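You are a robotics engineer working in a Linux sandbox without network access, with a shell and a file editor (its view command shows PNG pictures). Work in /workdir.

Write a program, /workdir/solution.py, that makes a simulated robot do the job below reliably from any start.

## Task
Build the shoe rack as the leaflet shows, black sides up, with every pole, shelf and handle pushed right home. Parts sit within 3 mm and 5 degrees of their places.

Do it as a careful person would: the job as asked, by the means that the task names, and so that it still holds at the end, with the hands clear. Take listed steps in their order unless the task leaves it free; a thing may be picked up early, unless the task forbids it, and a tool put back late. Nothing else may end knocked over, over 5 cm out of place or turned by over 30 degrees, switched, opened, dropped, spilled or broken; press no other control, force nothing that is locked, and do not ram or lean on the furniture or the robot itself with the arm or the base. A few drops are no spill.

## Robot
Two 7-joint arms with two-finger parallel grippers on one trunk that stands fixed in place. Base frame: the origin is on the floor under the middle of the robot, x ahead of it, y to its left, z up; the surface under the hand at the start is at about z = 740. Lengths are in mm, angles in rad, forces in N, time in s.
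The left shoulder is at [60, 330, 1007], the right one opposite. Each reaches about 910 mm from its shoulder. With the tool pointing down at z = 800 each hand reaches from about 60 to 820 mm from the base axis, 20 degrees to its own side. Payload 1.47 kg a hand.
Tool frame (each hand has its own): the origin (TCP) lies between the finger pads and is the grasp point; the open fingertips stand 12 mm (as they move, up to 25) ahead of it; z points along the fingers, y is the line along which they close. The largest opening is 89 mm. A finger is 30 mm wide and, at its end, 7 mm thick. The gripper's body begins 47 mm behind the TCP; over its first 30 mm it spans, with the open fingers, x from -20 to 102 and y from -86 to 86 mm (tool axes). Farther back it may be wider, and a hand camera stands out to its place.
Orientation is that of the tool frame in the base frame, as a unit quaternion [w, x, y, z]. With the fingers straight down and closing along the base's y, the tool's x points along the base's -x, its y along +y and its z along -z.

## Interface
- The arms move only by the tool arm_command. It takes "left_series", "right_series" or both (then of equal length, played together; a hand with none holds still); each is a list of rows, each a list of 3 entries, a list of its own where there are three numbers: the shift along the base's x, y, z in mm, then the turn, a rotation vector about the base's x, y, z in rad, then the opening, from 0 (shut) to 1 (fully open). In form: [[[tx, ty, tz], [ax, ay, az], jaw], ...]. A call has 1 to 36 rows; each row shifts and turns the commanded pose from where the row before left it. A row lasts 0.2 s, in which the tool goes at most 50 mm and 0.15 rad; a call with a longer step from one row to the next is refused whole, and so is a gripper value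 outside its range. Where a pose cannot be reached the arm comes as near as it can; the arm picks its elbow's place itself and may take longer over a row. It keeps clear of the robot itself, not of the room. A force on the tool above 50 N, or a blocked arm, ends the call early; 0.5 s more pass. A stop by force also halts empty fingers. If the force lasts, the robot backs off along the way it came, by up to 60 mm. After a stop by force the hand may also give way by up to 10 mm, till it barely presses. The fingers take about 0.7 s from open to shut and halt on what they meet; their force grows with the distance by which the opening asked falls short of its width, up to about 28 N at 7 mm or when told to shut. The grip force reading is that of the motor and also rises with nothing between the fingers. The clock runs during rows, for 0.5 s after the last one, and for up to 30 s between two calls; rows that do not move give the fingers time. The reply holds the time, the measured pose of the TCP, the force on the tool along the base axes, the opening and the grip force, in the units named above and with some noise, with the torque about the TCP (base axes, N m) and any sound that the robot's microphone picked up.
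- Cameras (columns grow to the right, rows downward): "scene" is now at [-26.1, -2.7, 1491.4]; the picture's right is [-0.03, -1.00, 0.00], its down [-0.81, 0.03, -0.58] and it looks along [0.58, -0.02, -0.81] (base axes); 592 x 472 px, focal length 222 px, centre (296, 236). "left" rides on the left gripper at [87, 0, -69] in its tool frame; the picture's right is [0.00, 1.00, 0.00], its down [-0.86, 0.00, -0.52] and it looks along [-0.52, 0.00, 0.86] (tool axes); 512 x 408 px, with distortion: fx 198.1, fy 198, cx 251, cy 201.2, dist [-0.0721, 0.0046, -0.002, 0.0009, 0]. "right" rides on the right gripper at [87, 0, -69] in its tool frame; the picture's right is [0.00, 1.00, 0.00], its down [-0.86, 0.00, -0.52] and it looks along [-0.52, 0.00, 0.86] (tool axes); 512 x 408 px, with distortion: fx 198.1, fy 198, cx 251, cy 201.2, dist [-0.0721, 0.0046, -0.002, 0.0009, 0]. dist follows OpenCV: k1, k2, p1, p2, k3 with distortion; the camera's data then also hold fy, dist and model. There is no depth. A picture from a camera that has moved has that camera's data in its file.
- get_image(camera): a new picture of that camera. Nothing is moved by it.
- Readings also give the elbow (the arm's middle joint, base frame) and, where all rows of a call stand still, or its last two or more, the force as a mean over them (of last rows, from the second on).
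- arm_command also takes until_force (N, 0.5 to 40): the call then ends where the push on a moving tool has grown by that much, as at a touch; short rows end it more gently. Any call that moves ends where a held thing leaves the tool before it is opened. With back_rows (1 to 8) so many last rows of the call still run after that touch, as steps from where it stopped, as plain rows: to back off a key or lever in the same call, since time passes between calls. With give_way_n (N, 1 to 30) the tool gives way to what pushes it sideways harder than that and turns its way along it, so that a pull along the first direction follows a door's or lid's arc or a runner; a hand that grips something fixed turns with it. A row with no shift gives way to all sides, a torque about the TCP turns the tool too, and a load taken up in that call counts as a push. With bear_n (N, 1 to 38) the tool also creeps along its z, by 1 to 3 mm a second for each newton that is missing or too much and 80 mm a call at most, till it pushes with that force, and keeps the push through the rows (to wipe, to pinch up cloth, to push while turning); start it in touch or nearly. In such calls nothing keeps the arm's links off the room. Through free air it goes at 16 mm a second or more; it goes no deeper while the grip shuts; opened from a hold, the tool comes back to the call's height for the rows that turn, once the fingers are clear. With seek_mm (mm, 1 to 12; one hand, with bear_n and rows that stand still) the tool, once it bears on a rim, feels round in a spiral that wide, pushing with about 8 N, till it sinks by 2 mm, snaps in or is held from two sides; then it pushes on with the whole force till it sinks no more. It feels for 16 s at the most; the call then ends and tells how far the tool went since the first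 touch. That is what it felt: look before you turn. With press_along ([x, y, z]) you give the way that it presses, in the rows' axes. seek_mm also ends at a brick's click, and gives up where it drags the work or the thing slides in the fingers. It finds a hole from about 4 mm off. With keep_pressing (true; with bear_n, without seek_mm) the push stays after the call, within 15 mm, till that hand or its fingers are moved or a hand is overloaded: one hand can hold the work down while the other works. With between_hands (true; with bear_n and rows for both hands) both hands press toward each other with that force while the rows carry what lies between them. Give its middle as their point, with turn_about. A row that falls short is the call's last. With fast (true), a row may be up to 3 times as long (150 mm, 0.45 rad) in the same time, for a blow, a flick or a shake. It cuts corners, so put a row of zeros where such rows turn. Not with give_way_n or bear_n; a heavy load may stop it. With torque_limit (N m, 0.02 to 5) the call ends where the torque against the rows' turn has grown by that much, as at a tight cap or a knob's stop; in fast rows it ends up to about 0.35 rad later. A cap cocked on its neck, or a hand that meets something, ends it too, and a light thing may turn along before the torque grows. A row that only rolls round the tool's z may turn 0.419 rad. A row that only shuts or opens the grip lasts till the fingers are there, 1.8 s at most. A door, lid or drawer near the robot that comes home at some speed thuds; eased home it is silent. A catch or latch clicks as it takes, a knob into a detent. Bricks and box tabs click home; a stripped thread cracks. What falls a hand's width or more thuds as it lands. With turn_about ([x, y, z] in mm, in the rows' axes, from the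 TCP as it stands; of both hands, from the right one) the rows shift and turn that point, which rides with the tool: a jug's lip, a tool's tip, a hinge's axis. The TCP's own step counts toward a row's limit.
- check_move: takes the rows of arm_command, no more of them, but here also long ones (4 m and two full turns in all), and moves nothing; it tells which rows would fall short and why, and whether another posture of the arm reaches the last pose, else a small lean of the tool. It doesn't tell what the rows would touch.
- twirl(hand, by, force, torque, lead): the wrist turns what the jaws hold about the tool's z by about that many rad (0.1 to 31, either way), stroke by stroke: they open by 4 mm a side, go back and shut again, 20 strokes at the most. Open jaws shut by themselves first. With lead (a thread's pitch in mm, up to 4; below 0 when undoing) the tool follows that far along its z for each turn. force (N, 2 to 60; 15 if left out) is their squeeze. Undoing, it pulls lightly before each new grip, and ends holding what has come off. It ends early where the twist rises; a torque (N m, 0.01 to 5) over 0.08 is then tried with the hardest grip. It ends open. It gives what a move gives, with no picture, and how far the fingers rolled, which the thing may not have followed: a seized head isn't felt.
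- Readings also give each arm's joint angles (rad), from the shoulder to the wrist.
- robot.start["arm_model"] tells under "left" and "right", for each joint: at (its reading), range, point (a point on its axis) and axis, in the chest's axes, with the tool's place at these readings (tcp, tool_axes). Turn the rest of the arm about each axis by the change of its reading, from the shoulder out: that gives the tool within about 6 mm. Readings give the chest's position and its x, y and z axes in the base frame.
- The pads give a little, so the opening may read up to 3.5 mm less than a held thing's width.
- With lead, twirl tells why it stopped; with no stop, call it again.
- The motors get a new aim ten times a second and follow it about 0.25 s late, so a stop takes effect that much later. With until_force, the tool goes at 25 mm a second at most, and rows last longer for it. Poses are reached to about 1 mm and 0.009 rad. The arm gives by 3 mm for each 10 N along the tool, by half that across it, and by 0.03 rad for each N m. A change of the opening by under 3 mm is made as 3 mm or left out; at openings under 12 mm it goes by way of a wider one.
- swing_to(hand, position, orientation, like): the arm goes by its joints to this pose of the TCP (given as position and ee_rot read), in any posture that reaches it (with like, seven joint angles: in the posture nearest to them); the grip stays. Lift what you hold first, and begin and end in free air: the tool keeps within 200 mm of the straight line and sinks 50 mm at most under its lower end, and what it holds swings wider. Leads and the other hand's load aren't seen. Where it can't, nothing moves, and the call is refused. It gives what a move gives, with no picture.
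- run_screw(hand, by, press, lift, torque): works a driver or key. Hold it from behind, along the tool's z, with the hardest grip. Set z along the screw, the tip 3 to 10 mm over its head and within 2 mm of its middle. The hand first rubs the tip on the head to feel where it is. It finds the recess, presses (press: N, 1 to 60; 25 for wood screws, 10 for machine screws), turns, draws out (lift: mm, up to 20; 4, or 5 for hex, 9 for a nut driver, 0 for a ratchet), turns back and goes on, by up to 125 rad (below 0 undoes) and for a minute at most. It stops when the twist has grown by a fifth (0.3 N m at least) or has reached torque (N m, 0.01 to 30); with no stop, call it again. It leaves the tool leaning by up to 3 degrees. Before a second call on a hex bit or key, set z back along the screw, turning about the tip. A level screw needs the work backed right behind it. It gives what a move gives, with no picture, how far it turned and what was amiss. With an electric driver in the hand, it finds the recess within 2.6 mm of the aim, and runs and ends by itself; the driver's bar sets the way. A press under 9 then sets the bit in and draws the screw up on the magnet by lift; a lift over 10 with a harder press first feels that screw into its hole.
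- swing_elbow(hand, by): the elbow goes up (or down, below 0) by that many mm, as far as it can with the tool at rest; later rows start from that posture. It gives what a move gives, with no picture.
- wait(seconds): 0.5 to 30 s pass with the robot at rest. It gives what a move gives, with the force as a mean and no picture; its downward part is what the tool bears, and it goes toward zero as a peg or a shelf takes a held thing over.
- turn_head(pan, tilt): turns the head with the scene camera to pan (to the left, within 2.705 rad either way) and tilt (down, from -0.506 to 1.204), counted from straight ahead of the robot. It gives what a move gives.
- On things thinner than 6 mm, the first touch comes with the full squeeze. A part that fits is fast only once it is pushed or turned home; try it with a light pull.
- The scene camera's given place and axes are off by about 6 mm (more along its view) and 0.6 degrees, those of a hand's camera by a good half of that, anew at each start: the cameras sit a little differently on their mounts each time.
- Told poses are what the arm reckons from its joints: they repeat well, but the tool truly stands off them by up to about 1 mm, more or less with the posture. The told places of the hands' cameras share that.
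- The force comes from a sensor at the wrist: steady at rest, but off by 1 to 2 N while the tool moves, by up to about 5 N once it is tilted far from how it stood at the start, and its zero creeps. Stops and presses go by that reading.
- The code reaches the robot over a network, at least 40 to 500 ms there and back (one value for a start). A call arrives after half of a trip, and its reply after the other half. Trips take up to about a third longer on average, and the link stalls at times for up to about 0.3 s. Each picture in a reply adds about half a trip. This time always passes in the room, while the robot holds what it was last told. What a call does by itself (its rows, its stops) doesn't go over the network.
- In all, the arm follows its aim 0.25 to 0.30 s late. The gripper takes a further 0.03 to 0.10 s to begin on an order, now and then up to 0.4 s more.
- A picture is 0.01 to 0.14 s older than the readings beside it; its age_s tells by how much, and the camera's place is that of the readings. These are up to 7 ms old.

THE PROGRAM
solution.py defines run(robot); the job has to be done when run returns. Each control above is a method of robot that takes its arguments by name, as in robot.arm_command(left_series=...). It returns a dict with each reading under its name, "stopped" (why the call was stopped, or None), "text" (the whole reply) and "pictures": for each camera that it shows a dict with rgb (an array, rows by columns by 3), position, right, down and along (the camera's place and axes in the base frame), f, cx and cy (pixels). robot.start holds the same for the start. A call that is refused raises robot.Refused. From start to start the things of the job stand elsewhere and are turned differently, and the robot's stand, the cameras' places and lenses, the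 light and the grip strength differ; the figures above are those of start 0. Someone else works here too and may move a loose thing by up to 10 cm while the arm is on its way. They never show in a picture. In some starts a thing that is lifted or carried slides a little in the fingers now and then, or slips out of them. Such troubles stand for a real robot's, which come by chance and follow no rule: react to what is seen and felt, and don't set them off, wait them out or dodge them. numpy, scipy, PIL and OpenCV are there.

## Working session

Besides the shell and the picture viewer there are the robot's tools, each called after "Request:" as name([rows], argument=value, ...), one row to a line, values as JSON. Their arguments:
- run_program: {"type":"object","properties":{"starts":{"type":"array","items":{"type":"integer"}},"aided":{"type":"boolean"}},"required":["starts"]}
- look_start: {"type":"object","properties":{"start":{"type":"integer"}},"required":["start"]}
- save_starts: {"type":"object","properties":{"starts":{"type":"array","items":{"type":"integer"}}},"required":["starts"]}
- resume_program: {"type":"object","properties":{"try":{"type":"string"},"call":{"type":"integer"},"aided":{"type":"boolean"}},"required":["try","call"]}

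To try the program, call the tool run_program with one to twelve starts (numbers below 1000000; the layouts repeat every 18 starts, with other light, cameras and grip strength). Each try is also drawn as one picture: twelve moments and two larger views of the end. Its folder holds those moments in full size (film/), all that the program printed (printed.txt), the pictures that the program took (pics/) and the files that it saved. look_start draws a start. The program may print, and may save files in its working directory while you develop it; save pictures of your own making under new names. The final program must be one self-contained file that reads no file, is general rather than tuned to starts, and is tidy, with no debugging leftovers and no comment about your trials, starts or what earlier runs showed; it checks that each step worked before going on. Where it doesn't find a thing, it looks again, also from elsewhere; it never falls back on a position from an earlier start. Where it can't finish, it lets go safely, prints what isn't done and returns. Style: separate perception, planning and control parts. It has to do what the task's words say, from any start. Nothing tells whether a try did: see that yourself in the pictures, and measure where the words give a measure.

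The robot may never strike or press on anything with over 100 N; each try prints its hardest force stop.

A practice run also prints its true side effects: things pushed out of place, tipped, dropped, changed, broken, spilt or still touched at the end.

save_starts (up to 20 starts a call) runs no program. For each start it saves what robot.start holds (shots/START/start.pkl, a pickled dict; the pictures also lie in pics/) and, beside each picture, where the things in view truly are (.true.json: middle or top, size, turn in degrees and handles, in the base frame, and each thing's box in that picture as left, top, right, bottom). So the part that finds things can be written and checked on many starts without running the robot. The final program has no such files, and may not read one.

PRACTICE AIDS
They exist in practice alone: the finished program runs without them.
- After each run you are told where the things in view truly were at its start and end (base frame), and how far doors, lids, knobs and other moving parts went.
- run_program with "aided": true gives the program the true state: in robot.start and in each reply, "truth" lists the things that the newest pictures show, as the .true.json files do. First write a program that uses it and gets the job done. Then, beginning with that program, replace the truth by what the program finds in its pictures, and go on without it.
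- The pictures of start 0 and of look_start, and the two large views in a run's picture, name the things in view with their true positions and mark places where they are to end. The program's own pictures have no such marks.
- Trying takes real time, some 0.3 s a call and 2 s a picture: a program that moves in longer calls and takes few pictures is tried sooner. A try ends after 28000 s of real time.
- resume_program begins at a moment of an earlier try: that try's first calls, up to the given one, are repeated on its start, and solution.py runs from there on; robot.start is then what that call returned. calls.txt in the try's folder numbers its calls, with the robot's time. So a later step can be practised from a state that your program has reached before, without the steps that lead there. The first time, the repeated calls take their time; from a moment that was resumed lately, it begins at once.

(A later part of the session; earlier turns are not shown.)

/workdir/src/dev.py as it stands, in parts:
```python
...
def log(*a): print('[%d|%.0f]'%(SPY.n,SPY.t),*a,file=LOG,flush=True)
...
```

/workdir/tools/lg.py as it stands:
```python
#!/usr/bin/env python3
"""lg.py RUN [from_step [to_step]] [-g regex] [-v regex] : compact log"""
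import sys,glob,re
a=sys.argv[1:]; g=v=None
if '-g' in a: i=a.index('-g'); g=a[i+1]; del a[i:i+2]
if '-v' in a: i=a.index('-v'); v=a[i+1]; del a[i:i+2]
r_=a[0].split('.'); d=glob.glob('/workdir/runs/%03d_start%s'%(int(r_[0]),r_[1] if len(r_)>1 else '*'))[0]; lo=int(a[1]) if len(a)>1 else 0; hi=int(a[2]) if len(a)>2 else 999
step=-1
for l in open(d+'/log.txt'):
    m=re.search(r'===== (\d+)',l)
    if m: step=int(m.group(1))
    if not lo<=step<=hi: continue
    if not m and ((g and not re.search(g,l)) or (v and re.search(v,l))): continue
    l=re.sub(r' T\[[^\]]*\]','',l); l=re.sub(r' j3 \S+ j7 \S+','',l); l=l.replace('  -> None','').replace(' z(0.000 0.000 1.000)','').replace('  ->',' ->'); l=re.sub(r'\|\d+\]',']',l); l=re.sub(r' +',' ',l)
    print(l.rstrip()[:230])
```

Request:
run_program(starts=[89,85,86,91,97,108,109,110,111,112,113,114], aided=true)

```text
start 89: the program ran to its end; ended at 246 s after 138 calls; force stops 0; side effects: none; picture: runs/068_start89/film.png
truly, at the start (base frame, mm): cloth shelf middle [530.0, -120.0, 763.0], turned -90.0 degrees; cloth shelf middle [529.0, 360.0, 763.0], turned 1.0 degrees; cloth shelf middle [632.0, -586.0, 763.0], turned -1.0 degrees; steel pole middle [686.0, 28.0, 825.0], turned -79.0 degrees; steel pole middle [699.0, -21.0, 825.0], turned -79.0 degrees; steel pole middle [705.0, -68.0, 825.0], turned -79.0 degrees; steel pole middle [715.0, -118.0, 825.0], turned -79.0 degrees; sleeved panel middle [569.0, 153.0, 812.0], turned -94.0 degrees; sleeved panel middle [624.0, -386.0, 812.0], turned -92.0 degrees; steel pole middle [725.0, -167.0, 825.0], turned -79.0 degrees; steel pole middle [737.0, -214.0, 825.0], turned -79.0 degrees; steel pole middle [749.0, -266.0, 825.0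], turned -79.0 degrees; steel pole middle [758.0, -313.0, 825.0], turned -79.0 degrees; sleeved panel middle [572.0, 203.0, 812.0], turned -94.0 degrees; sleeved panel middle [622.0, -436.0, 812.0], turned -92.0 degrees; rack handle middle [337.0, 23.0, 748.0], turned 9.0 degrees
truly, at the end (base frame, mm): cloth shelf middle [529.0, -119.0, 763.0], turned -90.0 degrees; cloth shelf middle [529.0, 360.0, 763.0], turned 1.0 degrees; cloth shelf middle [632.0, -586.0, 763.0], turned -1.0 degrees; steel pole middle [686.0, 28.0, 825.0], turned -79.0 degrees; steel pole middle [699.0, -21.0, 825.0], turned -79.0 degrees; steel pole middle [705.0, -68.0, 825.0], turned -79.0 degrees; steel pole middle [404.0, 86.0, 854.0], turned -64.0 degrees; sleeved panel middle [569.0, 153.0, 812.0], turned -94.0 degrees; sleeved panel middle [624.0, -386.0, 812.0], turned -92.0 degrees; steel pole middle [725.0, -167.0, 825.0], turned -79.0 degrees; steel pole middle [737.0, -214.0, 825.0], turned -79.0 degrees; steel pole middle [749.0, -266.0, 825.0], turned -79.0 degrees; steel pole middle [758.0, -313.0, 825.0], turned -79.0 degrees; sleeved panel middle [572.0, 203.0, 812.0], turned -94.0 degrees; sleeved panel middle [622.0, -436.0, 812.0], turned -92.0 degrees; rack handle middle [337.0, 23.0, 748.0], turned 9.0 degrees
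(step 3 call 84) front left pole on shelf 1: the part was not under the fingers that were to press it
(step 3 call 95) front left pole on shelf 1: the part was not under the fingers that were to press it
(step 3 call 103) front left pole on shelf 1: the part was not under the fingers that were to press it
(step 3 call 113) front left pole on shelf 1: the part was not under the fingers that were to press it
(step 3 call 121) front left pole on shelf 1: the part was not under the fingers that were to press it
(step 3 call 129) front left pole on shelf 1: the part was not under the fingers that were to press it
(step 3 call 138) front left pole on shelf 1: the part was not under the fingers that were to press it
NOT DONE ['front left pole on shelf 1']
calls 138 clock 245.2 cpu 11

start 85: the program ran to its end; ended at 255 s after 136 calls; force stops 0; side effects: none; picture: runs/068_start85/film.png
truly, at the start (base frame, mm): cloth shelf middle [510.0, -30.0, 763.0], turned -94.0 degrees; cloth shelf middle [441.0, 461.0, 763.0], turned 2.0 degrees; cloth shelf middle [454.0, -497.0, 763.0], turned 0.0 degrees; steel pole middle [676.0, 124.0, 825.0], turned -82.0 degrees; steel pole middle [686.0, 74.0, 825.0], turned -82.0 degrees; steel pole middle [690.0, 27.0, 825.0], turned -82.0 degrees; steel pole middle [696.0, -23.0, 825.0], turned -82.0 degrees; sleeved panel middle [487.0, 245.0, 812.0], turned -99.0 degrees; sleeved panel middle [612.0, -294.0, 812.0], turned -86.0 degrees; steel pole middle [703.0, -73.0, 825.0], turned -82.0 degrees; steel pole middle [712.0, -120.0, 825.0], turned -82.0 degrees; steel pole middle [721.0, -173.0, 825.0], turned -82.0 degrees; steel pole middle [727.0, -221.0, 825.0], turned -82.0 degrees; sleeved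 panel middle [494.0, 294.0, 812.0], turned -99.0 degrees; sleeved panel middle [615.0, -344.0, 812.0], turned -86.0 degrees; rack handle middle [286.0, 122.0, 748.0], turned -9.0 degrees
truly, at the end (base frame, mm): cloth shelf middle [510.0, -29.0, 763.0], turned -94.0 degrees; cloth shelf middle [441.0, 461.0, 763.0], turned 2.0 degrees; cloth shelf middle [454.0, -497.0, 763.0], turned 0.0 degrees; steel pole middle [676.0, 124.0, 825.0], turned -82.0 degrees; steel pole middle [686.0, 74.0, 825.0], turned -82.0 degrees; steel pole middle [690.0, 27.0, 825.0], turned -82.0 degrees; steel pole middle [396.0, 181.0, 854.0], turned -48.0 degrees; sleeved panel middle [487.0, 245.0, 812.0], turned -99.0 degrees; sleeved panel middle [612.0, -294.0, 812.0], turned -86.0 degrees; steel pole middle [703.0, -73.0, 825.0], turned -82.0 degrees; steel pole middle [712.0, -120.0, 825.0], turned -82.0 degrees; steel pole middle [721.0, -173.0, 825.0], turned -82.0 degrees; steel pole middle [727.0, -221.0, 825.0], turned -82.0 degrees; sleeved panel middle [494.0, 294.0, 812.0], turned -99.0 degrees; sleeved panel middle [615.0, -344.0, 812.0], turned -86.0 degrees; rack handle middle [286.0, 122.0, 748.0], turned -9.0 degrees
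(step 3 call 83) front left pole on shelf 1: the part was not under the fingers that were to press it
(step 3 call 91) front left pole on shelf 1: the part was not under the fingers that were to press it
(step 3 call 101) front left pole on shelf 1: the part was not under the fingers that were to press it
(step 3 call 110) front left pole on shelf 1: the part was not under the fingers that were to press it
(step 3 call 120) front left pole on shelf 1: the part was not under the fingers that were to press it
(step 3 call 128) front left pole on shelf 1: the part was not under the fingers that were to press it
(step 3 call 136) front left pole on shelf 1: the part was not under the fingers that were to press it
NOT DONE ['front left pole on shelf 1']
calls 136 clock 253.8 cpu 11

start 86: the program ran to its end; ended at 419 s after 251 calls; force stops 0; side effects: none; picture: runs/068_start86/film.png
truly, at the start (base frame, mm): cloth shelf middle [488.0, 80.0, 763.0], turned -98.0 degrees; cloth shelf middle [475.0, 555.0, 763.0], turned 0.0 degrees; cloth shelf middle [456.0, -394.0, 763.0], turned 4.0 degrees; steel pole middle [705.0, 163.0, 825.0], turned -94.0 degrees; steel pole middle [704.0, 112.0, 825.0], turned -94.0 degrees; steel pole middle [698.0, 65.0, 825.0], turned -94.0 degrees; steel pole middle [694.0, 15.0, 825.0], turned -94.0 degrees; sleeved panel middle [465.0, 359.0, 812.0], turned -92.0 degrees; sleeved panel middle [484.0, -181.0, 812.0], turned -92.0 degrees; steel pole middle [690.0, -35.0, 825.0], turned -94.0 degrees; steel pole middle [690.0, -83.0, 825.0], turned -94.0 degrees; steel pole middle [687.0, -137.0, 825.0], turned -94.0 degrees; steel pole middle [683.0, -185.0, 825.0], turned -94.0 degrees; sleeved panel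 middle [467.0, 409.0, 812.0], turned -92.0 degrees; sleeved panel middle [483.0, -231.0, 812.0], turned -92.0 degrees; rack handle middle [279.0, 196.0, 748.0], turned 0.0 degrees
truly, at the end (base frame, mm): cloth shelf middle [488.0, 80.0, 763.0], turned -98.0 degrees; cloth shelf middle [475.0, 555.0, 763.0], turned 0.0 degrees; cloth shelf middle [456.0, -394.0, 763.0], turned 4.0 degrees; steel pole middle [705.0, 162.0, 825.0], turned -94.0 degrees; steel pole middle [704.0, 112.0, 825.0], turned -94.0 degrees; steel pole middle [616.0, 267.0, 849.0], turned -29.0 degrees; steel pole middle [414.0, 295.0, 850.0], turned -44.0 degrees; sleeved panel middle [465.0, 359.0, 812.0], turned -92.0 degrees; sleeved panel middle [484.0, -181.0, 812.0], turned -92.0 degrees; steel pole middle [360.0, -107.0, 849.0], turned -133.0 degrees; steel pole middle [572.0, -131.0, 856.0], turned -143.0 degrees; steel pole middle [687.0, -137.0, 825.0], turned -94.0 degrees; steel pole middle [683.0, -185.0, 825.0], turned -94.0 degrees; sleeved panel middle [467.0, 409.0, 812.0], turned -92.0 degrees; sleeved panel middle [483.0, -231.0, 812.0], turned -92.0 degrees; rack handle middle [279.0, 196.0, 748.0], turned 0.0 degrees
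(step 6 call 197) rear right pole on shelf 1: the part was not under the fingers that were to press it
(step 6 call 205) rear right pole on shelf 1: the part was not under the fingers that were to press it
(step 6 call 213) rear right pole on shelf 1: the part was not under the fingers that were to press it
(step 6 call 222) rear right pole on shelf 1: the part was not under the fingers that were to press it
(step 6 call 232) rear right pole on shelf 1: the part was not under the fingers that were to press it
(step 6 call 241) rear right pole on shelf 1: the part was not under the fingers that were to press it
(step 6 call 251) rear right pole on shelf 1: the part was not under the fingers that were to press it
NOT DONE ['rear right pole on shelf 1']
calls 251 clock 418.4 cpu 14

start 91: the program ran to its end; ended at 396 s after 210 calls; force stops 0; side effects: none; picture: runs/068_start91/film.png
truly, at the start (base frame, mm): cloth shelf middle [529.0, -8.0, 763.0], turned -88.0 degrees; cloth shelf middle [494.0, 447.0, 763.0], turned 0.0 degrees; cloth shelf middle [534.0, -512.0, 763.0], turned 0.0 degrees; steel pole middle [695.0, 181.0, 825.0], turned -92.0 degrees; steel pole middle [696.0, 131.0, 825.0], turned -92.0 degrees; steel pole middle [692.0, 83.0, 825.0], turned -92.0 degrees; steel pole middle [690.0, 33.0, 825.0], turned -92.0 degrees; sleeved panel middle [543.0, 250.0, 812.0], turned -90.0 degrees; sleeved panel middle [654.0, -283.0, 812.0], turned -83.0 degrees; steel pole middle [689.0, -17.0, 825.0], turned -92.0 degrees; steel pole middle [690.0, -65.0, 825.0], turned -92.0 degrees; steel pole middle [689.0, -119.0, 825.0], turned -92.0 degrees; steel pole middle [687.0, -167.0, 825.0], turned -92.0 degrees; sleeved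 panel middle [543.0, 300.0, 812.0], turned -90.0 degrees; sleeved panel middle [660.0, -333.0, 812.0], turned -83.0 degrees; rack handle middle [346.0, 129.0, 748.0], turned 3.0 degrees
truly, at the end (base frame, mm): cloth shelf middle [530.0, -9.0, 763.0], turned -89.0 degrees; cloth shelf middle [494.0, 447.0, 763.0], turned 0.0 degrees; cloth shelf middle [534.0, -512.0, 763.0], turned 0.0 degrees; steel pole middle [695.0, 181.0, 825.0], turned -92.0 degrees; steel pole middle [696.0, 131.0, 825.0], turned -92.0 degrees; steel pole middle [626.0, 196.0, 849.0], turned -34.0 degrees; steel pole middle [423.0, 191.0, 849.0], turned -38.0 degrees; sleeved panel middle [543.0, 250.0, 812.0], turned -90.0 degrees; sleeved panel middle [654.0, -283.0, 812.0], turned -83.0 degrees; steel pole middle [408.0, -214.0, 854.0], turned -129.0 degrees; steel pole middle [690.0, -65.0, 825.0], turned -92.0 degrees; steel pole middle [689.0, -119.0, 825.0], turned -92.0 degrees; steel pole middle [687.0, -167.0, 825.0], turned -92.0 degrees; sleeved panel middle [543.0, 300.0, 812.0], turned -90.0 degrees; sleeved panel middle [660.0, -333.0, 812.0], turned -83.0 degrees; rack handle middle [346.0, 129.0, 748.0], turned 3.0 degrees
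(step 5 call 159) front right pole on shelf 1: the part was not under the fingers that were to press it
(step 5 call 167) front right pole on shelf 1: the part was not under the fingers that were to press it
(step 5 call 176) front right pole on shelf 1: the part was not under the fingers that were to press it
(step 5 call 185) front right pole on shelf 1: the part was not under the fingers that were to press it
(step 5 call 193) front right pole on shelf 1: the part was not under the fingers that were to press it
(step 5 call 202) front right pole on shelf 1: the part was not under the fingers that were to press it
(step 5 call 210) front right pole on shelf 1: the part was not under the fingers that were to press it
NOT DONE ['front right pole on shelf 1']
calls 210 clock 395.5 cpu 12

start 97: the program ran to its end; ended at 298 s after 172 calls; force stops 0; side effects: none; picture: runs/068_start97/film.png
truly, at the start (base frame, mm): cloth shelf middle [477.0, -14.0, 763.0], turned -93.0 degrees; cloth shelf middle [475.0, 455.0, 763.0], turned 0.0 degrees; cloth shelf middle [486.0, -493.0, 763.0], turned 0.0 degrees; steel pole middle [647.0, 117.0, 825.0], turned -71.0 degrees; steel pole middle [665.0, 70.0, 825.0], turned -71.0 degrees; steel pole middle [678.0, 25.0, 825.0], turned -71.0 degrees; steel pole middle [695.0, -23.0, 825.0], turned -71.0 degrees; sleeved panel middle [500.0, 247.0, 812.0], turned -85.0 degrees; sleeved panel middle [507.0, -289.0, 812.0], turned -85.0 degrees; steel pole middle [711.0, -70.0, 825.0], turned -71.0 degrees; steel pole middle [729.0, -115.0, 825.0], turned -71.0 degrees; steel pole middle [748.0, -166.0, 825.0], turned -71.0 degrees; steel pole middle [763.0, -211.0, 825.0], turned -71.0 degrees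; sleeved panel middle [496.0, 296.0, 812.0], turned -85.0 degrees; sleeved panel middle [512.0, -339.0, 812.0], turned -85.0 degrees; rack handle middle [267.0, 124.0, 748.0], turned 0.0 degrees
truly, at the end (base frame, mm): cloth shelf middle [478.0, -15.0, 763.0], turned -93.0 degrees; cloth shelf middle [475.0, 455.0, 763.0], turned 0.0 degrees; cloth shelf middle [486.0, -493.0, 763.0], turned 0.0 degrees; steel pole middle [647.0, 117.0, 825.0], turned -71.0 degrees; steel pole middle [665.0, 70.0, 825.0], turned -71.0 degrees; steel pole middle [564.0, 183.0, 854.0], turned -32.0 degrees; steel pole middle [387.0, 192.0, 849.0], turned -34.0 degrees; sleeved panel middle [500.0, 247.0, 812.0], turned -85.0 degrees; sleeved panel middle [507.0, -289.0, 812.0], turned -85.0 degrees; steel pole middle [711.0, -70.0, 825.0], turned -71.0 degrees; steel pole middle [729.0, -115.0, 825.0], turned -71.0 degrees; steel pole middle [748.0, -166.0, 825.0], turned -71.0 degrees; steel pole middle [763.0, -211.0, 825.0], turned -71.0 degrees; sleeved panel middle [496.0, 296.0, 812.0], turned -85.0 degrees; sleeved panel middle [512.0, -339.0, 812.0], turned -85.0 degrees; rack handle middle [267.0, 124.0, 748.0], turned 0.0 degrees
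(step 4 call 116) rear left pole on shelf 1: the part was not under the fingers that were to press it
(step 4 call 124) rear left pole on shelf 1: the part was not under the fingers that were to press it
(step 4 call 134) rear left pole on shelf 1: the part was not under the fingers that were to press it
(step 4 call 142) rear left pole on shelf 1: the part was not under the fingers that were to press it
(step 4 call 151) rear left pole on shelf 1: the part was not under the fingers that were to press it
(step 4 call 161) rear left pole on shelf 1: the part was not under the fingers that were to press it
(step 4 call 172) rear left pole on shelf 1: the part was not under the fingers that were to press it
NOT DONE ['rear left pole on shelf 1']
calls 172 clock 297.3 cpu 12

start 108: the program ran to its end; ended at 858 s after 468 calls; force stops 0; side effects: none; picture: runs/068_start108/film.png
truly, at the start (base frame, mm): cloth shelf middle [461.0, -37.0, 763.0], turned -90.0 degrees; cloth shelf middle [470.0, 460.0, 763.0], turned 1.0 degrees; cloth shelf middle [473.0, -503.0, 763.0], turned -1.0 degrees; steel pole middle [667.0, 102.0, 825.0], turned -86.0 degrees; steel pole middle [674.0, 52.0, 825.0], turned -86.0 degrees; steel pole middle [675.0, 5.0, 825.0], turned -86.0 degrees; steel pole middle [679.0, -46.0, 825.0], turned -86.0 degrees; sleeved panel middle [525.0, 258.0, 812.0], turned -88.0 degrees; sleeved panel middle [470.0, -299.0, 812.0], turned -90.0 degrees; steel pole middle [683.0, -96.0, 825.0], turned -86.0 degrees; steel pole middle [689.0, -144.0, 825.0], turned -86.0 degrees; steel pole middle [694.0, -197.0, 825.0], turned -86.0 degrees; steel pole middle [698.0, -245.0, 825.0], turned -86.0 degrees; sleeved panel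 middle [524.0, 308.0, 812.0], turned -88.0 degrees; sleeved panel middle [470.0, -349.0, 812.0], turned -90.0 degrees; rack handle middle [279.0, 130.0, 748.0], turned -1.0 degrees
truly, at the end (base frame, mm): cloth shelf middle [463.0, -38.0, 763.0], turned -90.0 degrees; cloth shelf middle [463.0, -38.0, 935.0], turned -90.0 degrees; cloth shelf middle [473.0, -503.0, 763.0], turned -1.0 degrees; steel pole middle [566.0, 164.0, 1020.0], turned -83.0 degrees; steel pole middle [363.0, 166.0, 1020.0], turned -39.0 degrees; sleeved panel middle [464.0, 164.0, 846.0], turned -90.0 degrees; sleeved panel middle [463.0, -241.0, 846.0], turned -90.0 degrees; steel pole middle [563.0, -241.0, 849.0], turned -140.0 degrees; steel pole middle [311.0, -218.0, 763.0], turned -79.0 degrees; steel pole middle [698.0, -245.0, 825.0], turned -86.0 degrees; sleeved panel middle [524.0, 308.0, 812.0], turned -88.0 degrees; sleeved panel middle [470.0, -349.0, 812.0], turned -90.0 degrees; rack handle middle [279.0, 130.0, 748.0], turned -1.0 degrees; rack handle middle [284.0, -114.0, 748.0], turned 1.0 degrees; peg board middle [470.0, -324.0, 760.0], turned -90.0 degrees
(step 12 call 414) front right pole on shelf 2: the part was not under the fingers that were to press it
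(step 12 call 423) front right pole on shelf 2: the part was not under the fingers that were to press it
(step 12 call 431) front right pole on shelf 2: the part was not under the fingers that were to press it
(step 12 call 440) front right pole on shelf 2: the part was not under the fingers that were to press it
(step 12 call 449) front right pole on shelf 2: the part was not under the fingers that were to press it
(step 12 call 458) front right pole on shelf 2: the part was not under the fingers that were to press it
(step 12 call 468) front right pole on shelf 2: the part was not under the fingers that were to press it
NOT DONE ['front right pole on shelf 2']
calls 468 clock 856.9 cpu 21

start 109: the program ran to its end; ended at 231 s after 143 calls; force stops 0; side effects: none; picture: runs/068_start109/film.png
truly, at the start (base frame, mm): cloth shelf middle [529.0, -8.0, 763.0], turned -88.0 degrees; cloth shelf middle [494.0, 447.0, 763.0], turned 0.0 degrees; cloth shelf middle [534.0, -512.0, 763.0], turned 0.0 degrees; steel pole middle [695.0, 181.0, 825.0], turned -92.0 degrees; steel pole middle [696.0, 131.0, 825.0], turned -92.0 degrees; steel pole middle [692.0, 83.0, 825.0], turned -92.0 degrees; steel pole middle [690.0, 33.0, 825.0], turned -92.0 degrees; sleeved panel middle [543.0, 250.0, 812.0], turned -90.0 degrees; sleeved panel middle [654.0, -283.0, 812.0], turned -83.0 degrees; steel pole middle [689.0, -17.0, 825.0], turned -92.0 degrees; steel pole middle [690.0, -65.0, 825.0], turned -92.0 degrees; steel pole middle [689.0, -119.0, 825.0], turned -92.0 degrees; steel pole middle [687.0, -167.0, 825.0], turned -92.0 degrees; sleeved panel middle [543.0, 300.0, 812.0], turned -90.0 degrees; sleeved panel middle [660.0,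 -333.0, 812.0], turned -83.0 degrees; rack handle middle [346.0, 129.0, 748.0], turned 3.0 degrees
truly, at the end (base frame, mm): cloth shelf middle [529.0, -7.0, 763.0], turned -89.0 degrees; cloth shelf middle [494.0, 447.0, 763.0], turned 0.0 degrees; cloth shelf middle [534.0, -512.0, 763.0], turned 0.0 degrees; steel pole middle [695.0, 181.0, 825.0], turned -92.0 degrees; steel pole middle [696.0, 131.0, 825.0], turned -92.0 degrees; steel pole middle [692.0, 83.0, 825.0], turned -92.0 degrees; steel pole middle [312.0, 190.0, 752.0], turned -98.0 degrees; sleeved panel middle [543.0, 250.0, 812.0], turned -90.0 degrees; sleeved panel middle [654.0, -283.0, 812.0], turned -83.0 degrees; steel pole middle [689.0, -17.0, 825.0], turned -92.0 degrees; steel pole middle [690.0, -65.0, 825.0], turned -92.0 degrees; steel pole middle [689.0, -119.0, 825.0], turned -92.0 degrees; steel pole middle [687.0, -167.0, 825.0], turned -92.0 degrees; sleeved panel middle [543.0, 300.0, 812.0], turned -90.0 degrees; sleeved panel middle [660.0, -333.0, 812.0], turned -83.0 degrees; rack handle middle [346.0, 129.0, 748.0], turned 3.0 degrees
(step 3 call 87) front left pole on shelf 1: the part was not under the fingers that were to press it
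(step 3 call 97) front left pole on shelf 1: the part was not under the fingers that were to press it
(step 3 call 106) front left pole on shelf 1: the part was not under the fingers that were to press it
(step 3 call 117) front left pole on shelf 1: the part was not under the fingers that were to press it
(step 3 call 125) front left pole on shelf 1: the part was not under the fingers that were to press it
(step 3 call 133) front left pole on shelf 1: the part was not under the fingers that were to press it
(step 3 call 143) front left pole on shelf 1: the part was not under the fingers that were to press it
NOT DONE ['front left pole on shelf 1']
calls 143 clock 230.5 cpu 11

start 110: the program ran to its end; ended at 718 s after 452 calls; force stops 0; side effects: none; picture: runs/068_start110/film.png
truly, at the start (base frame, mm): cloth shelf middle [501.0, -74.0, 763.0], turned -92.0 degrees; cloth shelf middle [471.0, 409.0, 763.0], turned 0.0 degrees; cloth shelf middle [472.0, -548.0, 763.0], turned 3.0 degrees; steel pole middle [663.0, 73.0, 825.0], turned -91.0 degrees; steel pole middle [665.0, 22.0, 825.0], turned -91.0 degrees; steel pole middle [662.0, -25.0, 825.0], turned -91.0 degrees; steel pole middle [661.0, -76.0, 825.0], turned -91.0 degrees; sleeved panel middle [476.0, 186.0, 812.0], turned -94.0 degrees; sleeved panel middle [493.0, -333.0, 812.0], turned -92.0 degrees; steel pole middle [660.0, -126.0, 825.0], turned -91.0 degrees; steel pole middle [662.0, -174.0, 825.0], turned -91.0 degrees; steel pole middle [663.0, -228.0, 825.0], turned -91.0 degrees; steel pole middle [662.0, -276.0, 825.0], turned -91.0 degrees; sleeved panel middle [480.0, 236.0, 812.0], turned -94.0 degrees; sleeved panel middle [492.0, -383.0, 812.0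], turned -92.0 degrees; rack handle middle [293.0, 71.0, 748.0], turned 0.0 degrees
truly, at the end (base frame, mm): cloth shelf middle [502.0, -73.0, 763.0], turned -92.0 degrees; cloth shelf middle [503.0, -73.0, 935.0], turned -92.0 degrees; cloth shelf middle [472.0, -548.0, 763.0], turned 3.0 degrees; steel pole middle [610.0, 126.0, 1021.0], turned -103.0 degrees; steel pole middle [407.0, 132.0, 1022.0], turned -109.0 degrees; sleeved panel middle [508.0, 130.0, 846.0], turned -92.0 degrees; sleeved panel middle [496.0, -276.0, 846.0], turned -92.0 degrees; steel pole middle [395.0, -273.0, 1021.0], turned -91.0 degrees; steel pole middle [599.0, -279.0, 1019.0], turned -90.0 degrees; sleeved panel middle [480.0, 236.0, 812.0], turned -94.0 degrees; sleeved panel middle [492.0, -383.0, 812.0], turned -92.0 degrees; rack handle middle [293.0, 71.0, 748.0], turned 0.0 degrees; rack handle middle [286.0, -183.0, 748.0], turned -9.0 degrees; peg board middle [493.0, -358.0, 760.0], turned -92.0 degrees; pole block middle [662.0, -102.0, 760.0], turned -91.0 degrees
NOT DONE []
calls 452 clock 718.3 cpu 19

start 111: the program ran to its end; ended at 226 s after 140 calls; force stops 0; side effects: none; picture: runs/068_start111/film.png
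truly, at the start (base frame, mm): cloth shelf middle [482.0, 36.0, 763.0], turned -92.0 degrees; cloth shelf middle [468.0, 514.0, 763.0], turned 1.0 degrees; cloth shelf middle [504.0, -454.0, 763.0], turned -1.0 degrees; steel pole middle [689.0, 180.0, 825.0], turned -94.0 degrees; steel pole middle [688.0, 130.0, 825.0], turned -94.0 degrees; steel pole middle [683.0, 83.0, 825.0], turned -94.0 degrees; steel pole middle [679.0, 32.0, 825.0], turned -94.0 degrees; sleeved panel middle [549.0, 298.0, 812.0], turned -92.0 degrees; sleeved panel middle [533.0, -241.0, 812.0], turned -88.0 degrees; steel pole middle [675.0, -18.0, 825.0], turned -94.0 degrees; steel pole middle [675.0, -66.0, 825.0], turned -94.0 degrees; steel pole middle [672.0, -120.0, 825.0], turned -94.0 degrees; steel pole middle [669.0, -168.0, 825.0], turned -94.0 degrees; sleeved panel middle [551.0, 348.0, 812.0], turned -92.0 degrees; sleeved panel middle [534.0, -291.0, 812.0], turned -88.0 degrees; rack handle middle [281.0, 183.0, 748.0], turned 6.0 degrees
truly, at the end (base frame, mm): cloth shelf middle [482.0, 37.0, 763.0], turned -92.0 degrees; cloth shelf middle [468.0, 514.0, 763.0], turned 1.0 degrees; cloth shelf middle [504.0, -454.0, 763.0], turned -1.0 degrees; steel pole middle [689.0, 180.0, 825.0], turned -94.0 degrees; steel pole middle [688.0, 130.0, 825.0], turned -94.0 degrees; steel pole middle [683.0, 83.0, 825.0], turned -94.0 degrees; steel pole middle [362.0, 244.0, 854.0], turned -35.0 degrees; sleeved panel middle [549.0, 298.0, 812.0], turned -92.0 degrees; sleeved panel middle [533.0, -241.0, 812.0], turned -88.0 degrees; steel pole middle [675.0, -18.0, 825.0], turned -94.0 degrees; steel pole middle [675.0, -66.0, 825.0], turned -94.0 degrees; steel pole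 middle [672.0, -120.0, 825.0], turned -94.0 degrees; steel pole middle [669.0, -168.0, 825.0], turned -94.0 degrees; sleeved panel middle [551.0, 348.0, 812.0], turned -92.0 degrees; sleeved panel middle [534.0, -291.0, 812.0], turned -88.0 degrees; rack handle middle [281.0, 183.0, 748.0], turned 6.0 degrees
(step 3 call 90) front left pole on shelf 1: the part was not under the fingers that were to press it
(step 3 call 98) front left pole on shelf 1: the part was not under the fingers that were to press it
(step 3 call 106) front left pole on shelf 1: the part was not under the fingers that were to press it
(step 3 call 114) front left pole on shelf 1: the part was not under the fingers that were to press it
(step 3 call 124) front left pole on shelf 1: the part was not under the fingers that were to press it
(step 3 call 132) front left pole on shelf 1: the part was not under the fingers that were to press it
(step 3 call 140) front left pole on shelf 1: the part was not under the fingers that were to press it
NOT DONE ['front left pole on shelf 1']
calls 140 clock 225.6 cpu 11

start 112: the program ran to its end; ended at 331 s after 209 calls; force stops 0; side effects: none; picture: runs/068_start112/film.png
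truly, at the start (base frame, mm): cloth shelf middle [484.0, -45.0, 763.0], turned -90.0 degrees; cloth shelf middle [479.0, 466.0, 763.0], turned 1.0 degrees; cloth shelf middle [490.0, -511.0, 763.0], turned 0.0 degrees; steel pole middle [683.0, 124.0, 825.0], turned -93.0 degrees; steel pole middle [683.0, 73.0, 825.0], turned -92.0 degrees; steel pole middle [678.0, 26.0, 825.0], turned -92.0 degrees; steel pole middle [676.0, -25.0, 825.0], turned -92.0 degrees; sleeved panel middle [494.0, 240.0, 812.0], turned -98.0 degrees; sleeved panel middle [458.0, -301.0, 812.0], turned -91.0 degrees; steel pole middle [674.0, -75.0, 825.0], turned -92.0 degrees; steel pole middle [675.0, -123.0, 825.0], turned -92.0 degrees; steel pole middle [674.0, -177.0, 825.0], turned -93.0 degrees; steel pole middle [672.0, -225.0, 825.0], turned -92.0 degrees; sleeved panel middle [501.0, 290.0, 812.0], turned -98.0 degrees; sleeved panel middle [457.0, -351.0, 812.0], turned -91.0 degrees; rack handle middle [294.0, 97.0, 748.0], turned -4.0 degrees
truly, at the end (base frame, mm): cloth shelf middle [483.0, -44.0, 763.0], turned -90.0 degrees; cloth shelf middle [479.0, 466.0, 763.0], turned 1.0 degrees; cloth shelf middle [490.0, -511.0, 763.0], turned 0.0 degrees; steel pole middle [683.0, 123.0, 825.0], turned -93.0 degrees; steel pole middle [683.0, 73.0, 825.0], turned -93.0 degrees; steel pole middle [585.0, 158.0, 849.0], turned -34.0 degrees; steel pole middle [382.0, 158.0, 849.0], turned -61.0 degrees; sleeved panel middle [494.0, 240.0, 812.0], turned -98.0 degrees; sleeved panel middle [458.0, -301.0, 812.0], turned -91.0 degrees; steel pole middle [357.0, -248.0, 854.0], turned -150.0 degrees; steel pole middle [675.0, -123.0, 825.0], turned -92.0 degrees; steel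 pole middle [674.0, -177.0, 825.0], turned -93.0 degrees; steel pole middle [672.0, -225.0, 825.0], turned -93.0 degrees; sleeved panel middle [501.0, 290.0, 812.0], turned -98.0 degrees; sleeved panel middle [457.0, -351.0, 812.0], turned -91.0 degrees; rack handle middle [294.0, 97.0, 748.0], turned -4.0 degrees
(step 5 call 155) front right pole on shelf 1: the part was not under the fingers that were to press it
(step 5 call 163) front right pole on shelf 1: the part was not under the fingers that were to press it
(step 5 call 172) front right pole on shelf 1: the part was not under the fingers that were to press it
(step 5 call 181) front right pole on shelf 1: the part was not under the fingers that were to press it
(step 5 call 192) front right pole on shelf 1: the part was not under the fingers that were to press it
(step 5 call 200) front right pole on shelf 1: the part was not under the fingers that were to press it
(step 5 call 209) front right pole on shelf 1: the part was not under the fingers that were to press it
NOT DONE ['front right pole on shelf 1']
calls 209 clock 330.9 cpu 13

start 113: the program ran to its end; ended at 394 s after 220 calls; force stops 0; side effects: none; picture: runs/068_start113/film.png
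truly, at the start (base frame, mm): cloth shelf middle [486.0, -19.0, 763.0], turned -89.0 degrees; cloth shelf middle [475.0, 455.0, 763.0], turned 0.0 degrees; cloth shelf middle [661.0, -508.0, 763.0], turned -179.0 degrees; steel pole middle [648.0, 175.0, 825.0], turned -90.0 degrees; steel pole middle [650.0, 125.0, 825.0], turned -90.0 degrees; steel pole middle [648.0, 78.0, 825.0], turned -90.0 degrees; steel pole middle [648.0, 27.0, 825.0], turned -90.0 degrees; sleeved panel middle [562.0, 248.0, 812.0], turned -97.0 degrees; sleeved panel middle [480.0, -287.0, 812.0], turned -85.0 degrees; steel pole middle [648.0, -23.0, 825.0], turned -90.0 degrees; steel pole middle [650.0, -71.0, 825.0], turned -90.0 degrees; steel pole middle [651.0, -125.0, 825.0], turned -90.0 degrees; steel pole middle [651.0, -173.0, 825.0], turned -90.0 degrees; sleeved panel middle [568.0, 298.0, 812.0], turned -97.0 degrees; sleeved panel middle [485.0, -337.0, 812.0], turned -85.0 degrees; rack handle middle [301.0, 123.0, 748.0], turned 3.0 degrees
truly, at the end (base frame, mm): cloth shelf middle [487.0, -19.0, 763.0], turned -90.0 degrees; cloth shelf middle [475.0, 455.0, 763.0], turned 0.0 degrees; cloth shelf middle [661.0, -508.0, 763.0], turned -179.0 degrees; steel pole middle [648.0, 175.0, 825.0], turned -90.0 degrees; steel pole middle [650.0, 125.0, 825.0], turned -90.0 degrees; steel pole middle [589.0, 183.0, 849.0], turned -32.0 degrees; steel pole middle [386.0, 184.0, 849.0], turned -38.0 degrees; sleeved panel middle [562.0, 248.0, 812.0], turned -97.0 degrees; sleeved panel middle [480.0, -287.0, 812.0], turned -85.0 degrees; steel pole middle [359.0, -221.0, 854.0], turned -149.0 degrees; steel pole middle [650.0, -71.0, 825.0], turned -90.0 degrees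; steel pole middle [651.0, -125.0, 825.0], turned -90.0 degrees; steel pole middle [651.0, -173.0, 825.0], turned -90.0 degrees; sleeved panel middle [568.0, 298.0, 812.0], turned -97.0 degrees; sleeved panel middle [485.0, -337.0, 812.0], turned -85.0 degrees; rack handle middle [301.0, 123.0, 748.0], turned 3.0 degrees
(step 5 call 165) front right pole on shelf 1: the part was not under the fingers that were to press it
(step 5 call 173) front right pole on shelf 1: the part was not under the fingers that were to press it
(step 5 call 182) front right pole on shelf 1: the part was not under the fingers that were to press it
(step 5 call 191) front right pole on shelf 1: the part was not under the fingers that were to press it
(step 5 call 199) front right pole on shelf 1: the part was not under the fingers that were to press it
(step 5 call 210) front right pole on shelf 1: the part was not under the fingers that were to press it
(step 5 call 220) front right pole on shelf 1: the part was not under the fingers that were to press it
NOT DONE ['front right pole on shelf 1']
calls 220 clock 393.4 cpu 13

start 114: the program ran to its end; ended at 713 s after 471 calls; force stops 0; side effects: none; picture: runs/068_start114/film.png
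truly, at the start (base frame, mm): cloth shelf middle [480.0, -13.0, 763.0], turned -92.0 degrees; cloth shelf middle [468.0, 462.0, 763.0], turned -2.0 degrees; cloth shelf middle [446.0, -478.0, 763.0], turned 1.0 degrees; steel pole middle [699.0, 145.0, 825.0], turned -92.0 degrees; steel pole middle [700.0, 95.0, 825.0], turned -92.0 degrees; steel pole middle [697.0, 48.0, 825.0], turned -92.0 degrees; steel pole middle [695.0, -3.0, 825.0], turned -92.0 degrees; sleeved panel middle [519.0, 245.0, 812.0], turned -86.0 degrees; sleeved panel middle [505.0, -272.0, 812.0], turned -86.0 degrees; steel pole middle [694.0, -53.0, 825.0], turned -92.0 degrees; steel pole middle [695.0, -101.0, 825.0], turned -92.0 degrees; steel pole middle [695.0, -155.0, 825.0], turned -92.0 degrees; steel pole middle [693.0, -203.0, 825.0], turned -92.0 degrees; sleeved panel middle [516.0, 294.0, 812.0], turned -86.0 degrees; sleeved panel middle [509.0, -322.0, 812.0], turned -86.0 degrees; rack handle middle [297.0, 164.0, 748.0], turned 0.0 degrees
truly, at the end (base frame, mm): cloth shelf middle [481.0, -13.0, 763.0], turned -91.0 degrees; cloth shelf middle [481.0, -13.0, 934.0], turned -91.0 degrees; cloth shelf middle [446.0, -478.0, 763.0], turned 1.0 degrees; steel pole middle [587.0, 186.0, 1020.0], turned -90.0 degrees; steel pole middle [384.0, 191.0, 1022.0], turned -44.0 degrees; sleeved panel middle [485.0, 190.0, 846.0], turned -91.0 degrees; sleeved panel middle [475.0, -217.0, 846.0], turned -92.0 degrees; steel pole middle [375.0, -214.0, 1022.0], turned -139.0 degrees; steel pole middle [578.0, -218.0, 1019.0], turned -90.0 degrees; sleeved panel middle [516.0, 294.0, 812.0], turned -86.0 degrees; sleeved panel middle [509.0, -322.0, 812.0], turned -86.0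 degrees; rack handle middle [297.0, 164.0, 748.0], turned 0.0 degrees; rack handle middle [308.0, -96.0, 748.0], turned 1.0 degrees; peg board middle [507.0, -297.0, 760.0], turned -86.0 degrees; pole block middle [697.0, -28.0, 760.0], turned -92.0 degrees
NOT DONE []
calls 471 clock 712.5 cpu 19
```

```bash
cd /workdir; grep -H LEAN runs/068_*/log.txt | sed 's/runs.068_start//; s/.log.txt:\S*//' | sort -k3,3 -k5,5n -k4,4n | awk '{printf "v%s st%s x%s y%s tilt %s  d(%s %s %s) [%s]\n",$3,$4,$5,$6,$7,$8,$9,$10,$1}' | column -c 200
```

```text
bash: column: command not found
```

```bash
cd /workdir && grep -H LEAN runs/068_*/log.txt | sed 's/runs.068_start//; s/.log.txt:\S*//' | sort -k3,3 -k5,5n -k4,4n | awk '{printf "v%s st%s x%s y%s tilt %s  d(%s %s %s) [%s]\n",$3,$4,$5,$6,$7,$8,$9,$10,$1}' | paste - -
```

```text
v0 st0 x-1 y-1 tilt 2  d(2.6 1.5 69.0) [108]	v0 st0 x-1 y1 tilt 2  d(1.4 -1.9 70.0) [108]
v0 st0 x-1 y-1 tilt 2  d(2.4 0.8 70.0) [110]	v0 st0 x-1 y1 tilt 2  d(1.4 -1.1 70.0) [112]
v0 st0 x-1 y-1 tilt 2  d(1.7 1.5 69.0) [114]	v0 st0 x-1 y-1 tilt 2  d(1.9 2.0 69.0) [86]
v0 st0 x-1 y1 tilt 2  d(2.4 -2.2 70.0) [91]	v0 st1 x-1 y-1 tilt 3  d(4.1 1.8 71.0) [110]
v0 st1 x-1 y1 tilt 2  d(3.0 -2.0 70.0) [110]	v0 st0 x1 y1 tilt 2  d(1.4 -0.3 71.0) [108]
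v0 st0 x1 y1 tilt 1  d(2.3 0.5 71.0) [114]	v0 st0 x1 y1 tilt 2  d(2.4 -0.8 71.0) [86]
v0 st1 x1 y1 tilt 1  d(-0.7 0.7 71.0) [108]	v1 st0 x-1 y1 tilt 98  d(-110.4 -0.4 -34.0) [109]
v1 st0 x-1 y1 tilt 20  d(-25.4 1.2 68.0) [111]	v1 st0 x-1 y-1 tilt 20  d(-25.8 -1.3 68.0) [112]
v1 st0 x-1 y-1 tilt 21  d(-28.1 0.2 68.0) [113]	v1 st0 x-1 y1 tilt 21  d(-25.3 1.7 68.0) [85]
v1 st0 x-1 y1 tilt 18  d(-24.3 3.3 68.0) [89]	v1 st1 x-1 y1 tilt 4  d(-6.5 -0.9 72.0) [108]
v1 st1 x-1 y1 tilt 4  d(-4.4 -1.0 72.0) [114]	v1 st0 x1 y-1 tilt 6  d(6.6 0.8 71.0) [108]
v1 st0 x1 y1 tilt 2  d(3.3 1.9 72.0) [110]	v1 st0 x1 y1 tilt 2  d(2.2 2.8 72.0) [112]
v2 st0 x-1 y1 tilt 3  d(-3.2 -3.1 70.0) [114]	v2 st0 x-1 y1 tilt 3  d(-3.0 0.5 70.0) [86]
v2 st1 x-1 y-1 tilt 6  d(-8.0 -0.5 70.0) [114]	v2 st0 x1 y1 tilt 4  d(6.5 -0.5 70.0) [113]
v2 st0 x1 y-1 tilt 7  d(9.0 2.6 70.0) [86]	v2 st1 x1 y1 tilt 2  d(4.7 1.3 71.0) [110]
v2 st1 x1 y1 tilt 3  d(5.2 0.9 71.0) [114]	v3 st0 x-1 y1 tilt 1  d(-1.2 -1.0 72.0) [110]
v3 st0 x-1 y1 tilt 1  d(-1.5 -0.8 72.0) [113]	v3 st0 x-1 y-1 tilt 20  d(-25.1 0.6 68.0) [91]
v3 st0 x-1 y1 tilt 0  d(-0.1 -0.7 72.0) [97]	v3 st1 x-1 y-1 tilt 0  d(1.0 -0.4 -108.0) [108]
v3 st0 x1 y-1 tilt 1  d(2.8 0.8 72.0) [110]	v3 st0 x1 y-1 tilt 3  d(3.7 1.0 72.0) [114]
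v3 st0 x1 y1 tilt 2  d(-3.5 1.0 72.0) [91]	v3 st0 x1 y1 tilt 21  d(-25.1 0.4 68.0) [97]
v3 st1 x1 y-1 tilt 3  d(3.1 1.2 72.0) [110]	v3 st1 x1 y-1 tilt 2  d(2.9 0.2 72.0) [114]
```

```bash
cd /workdir && echo first-vantage-failures; grep -c 'find_panel  -> None' runs/064_*/log.txt | tr '\n' ' '; echo; python3 - <<'EOF'
import glob,re
import numpy as np
R=[]
for d in sorted(glob.glob('/workdir/runs/06[46]_*')):
    for blk in re.split(r'\] ===== ',open(d+'/log.txt').read())[1:]:
        h=blk.split('\n')[0]
        if 'panel' not in h: continue
        for m in re.finditer(r'align .*? at <\S+ \S+ (\S+) .*\n(?:.*>>.*\n)*.*touch  -> (\w+) \w+ at <\S+ \S+ (\S+) ',blk):
            R.append((d[-10:],m[2],float(m[1])-float(m[3])-159.5))
print(len(R),np.percentile([r[2] for r in R if r[1]=='True'],[0,5,50,95,100]).round(1)); print([(r[0],r[1],round(r[2],1)) for r in R if r[1]=='False' or abs(r[2])>3])
EOF
python3 tools/lg.py 66.86 14 14 -g 'view|find_fallen|truth' | sed -n '8,28p' | cut -c1-150; python3 tools/lg.py 66.91 8 8 -g 'view|find_fallen|truth'| sed -n '3,24p' | cut -c1-150
```

```text
first-vantage-failures
runs/064_start108/log.txt:1 runs/064_start109/log.txt:1 runs/064_start110/log.txt:0 runs/064_start111/log.txt:0 runs/064_start112/log.txt:0 runs/064_start113/log.txt:0 runs/064_start114/log.txt:0 runs/064_start115/log.txt:0 runs/064_start116/log.txt:0 runs/064_start76/log.txt:0 runs/064_start94/log.txt:1 runs/064_start98/log.txt:0 
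73 [-119.7 -118.8   -0.2    0.8    1.4]
[('4_start108', 'True', -10.1), ('4_start110', 'True', -7.9), ('4_start114', 'True', -4.6), ('66_start92', 'True', -118.4), ('66_start92', 'True', -113.9), ('66_start92', 'False', 3.1), ('66_start92', 'True', -119.4), ('66_start92', 'True', -119.6), ('66_start92', 'True', -119.7), ('66_start92', 'True', -119.4)]
[511] view 511 right
[511] truth pa[520, 282, 846]|-98.0,0 pa[464, -120, 846]|-98.0,0 pa[462, -173, 812]|-96.0,0
[513] view 513 right
[513] truth pa[520, 282, 846]|-98.0,0 pa[464, -120, 846]|-98.0,0 pa[462, -173, 812]|-96.0,0
[516] view 516 right
[516] truth pa[520, 282, 846]|-98.0,0 pa[464, -120, 846]|-98.0,0 pa[462, -173, 812]|-96.0,0
[518] view 518 right
[518] truth pa[520, 282, 846]|-98.0,0 pa[464, -120, 846]|-98.0,0 pa[462, -173, 812]|-96.0,0
[520] view 520 right
[520] truth pa[520, 282, 846]|-98.0,0 pa[464, -120, 846]|-98.0,0 pa[462, -173, 812]|-96.0,0
[522] view 522 right
[522] truth pa[520, 282, 846]|-98.0,0 pa[464, -120, 846]|-98.0,0 pa[462, -173, 812]|-96.0,0
[524] view 524 right
[524] truth pa[520, 282, 846]|-98.0,0 pa[464, -120, 846]|-98.0,0 pa[462, -173, 812]|-96.0,0
[526] view 526 right
[526] truth pa[520, 282, 846]|-98.0,0 pa[464, -120, 846]|-98.0,0 pa[462, -173, 812]|-96.0,0
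[526] find_fallen_panel
[528] view 528 right
[528] truth pa[520, 282, 846]|-98.0,0 pa[464, -120, 846]|-98.0,0 pa[462, -173, 812]|-96.0,0
[528] ===== 14 right panel on shelf 2
[531] view 531 right
[247] truth pa[539, -206, 846]|-88.0,0
[255] ===== 8 left panel on shelf 1
[259] view 259 left
[259] truth pa[547, 217, 809]|-88.0,12 pa[539, -206, 846]|-88.0,0
[261] view 261 left
[261] truth pa[547, 217, 809]|-88.0,12 pa[539, -206, 846]|-88.0,0
[264] view 264 left
[264] truth pa[547, 217, 809]|-88.0,12 pa[539, -206, 846]|-88.0,0
[266] view 266 left
[266] truth pa[547, 217, 809]|-88.0,12 pa[539, -206, 846]|-88.0,0
[268] view 268 left
[268] truth pa[547, 217, 809]|-88.0,12 pa[539, -206, 846]|-88.0,0
[270] view 270 left
[270] truth pa[547, 217, 809]|-88.0,12 pa[539, -206, 846]|-88.0,0
[272] view 272 left
[272] truth pa[547, 217, 809]|-88.0,12 pa[539, -206, 846]|-88.0,0
[274] view 274 left
[274] truth pa[547, 217, 809]|-88.0,12 pa[539, -206, 846]|-88.0,0
[274] find_fallen_panel
[276] view 276 left
[276] truth pa[547, 217, 809]|-88.0,12 pa[539, -206, 846]|-88.0,0
[276] ===== 8 left panel on shelf 1
```

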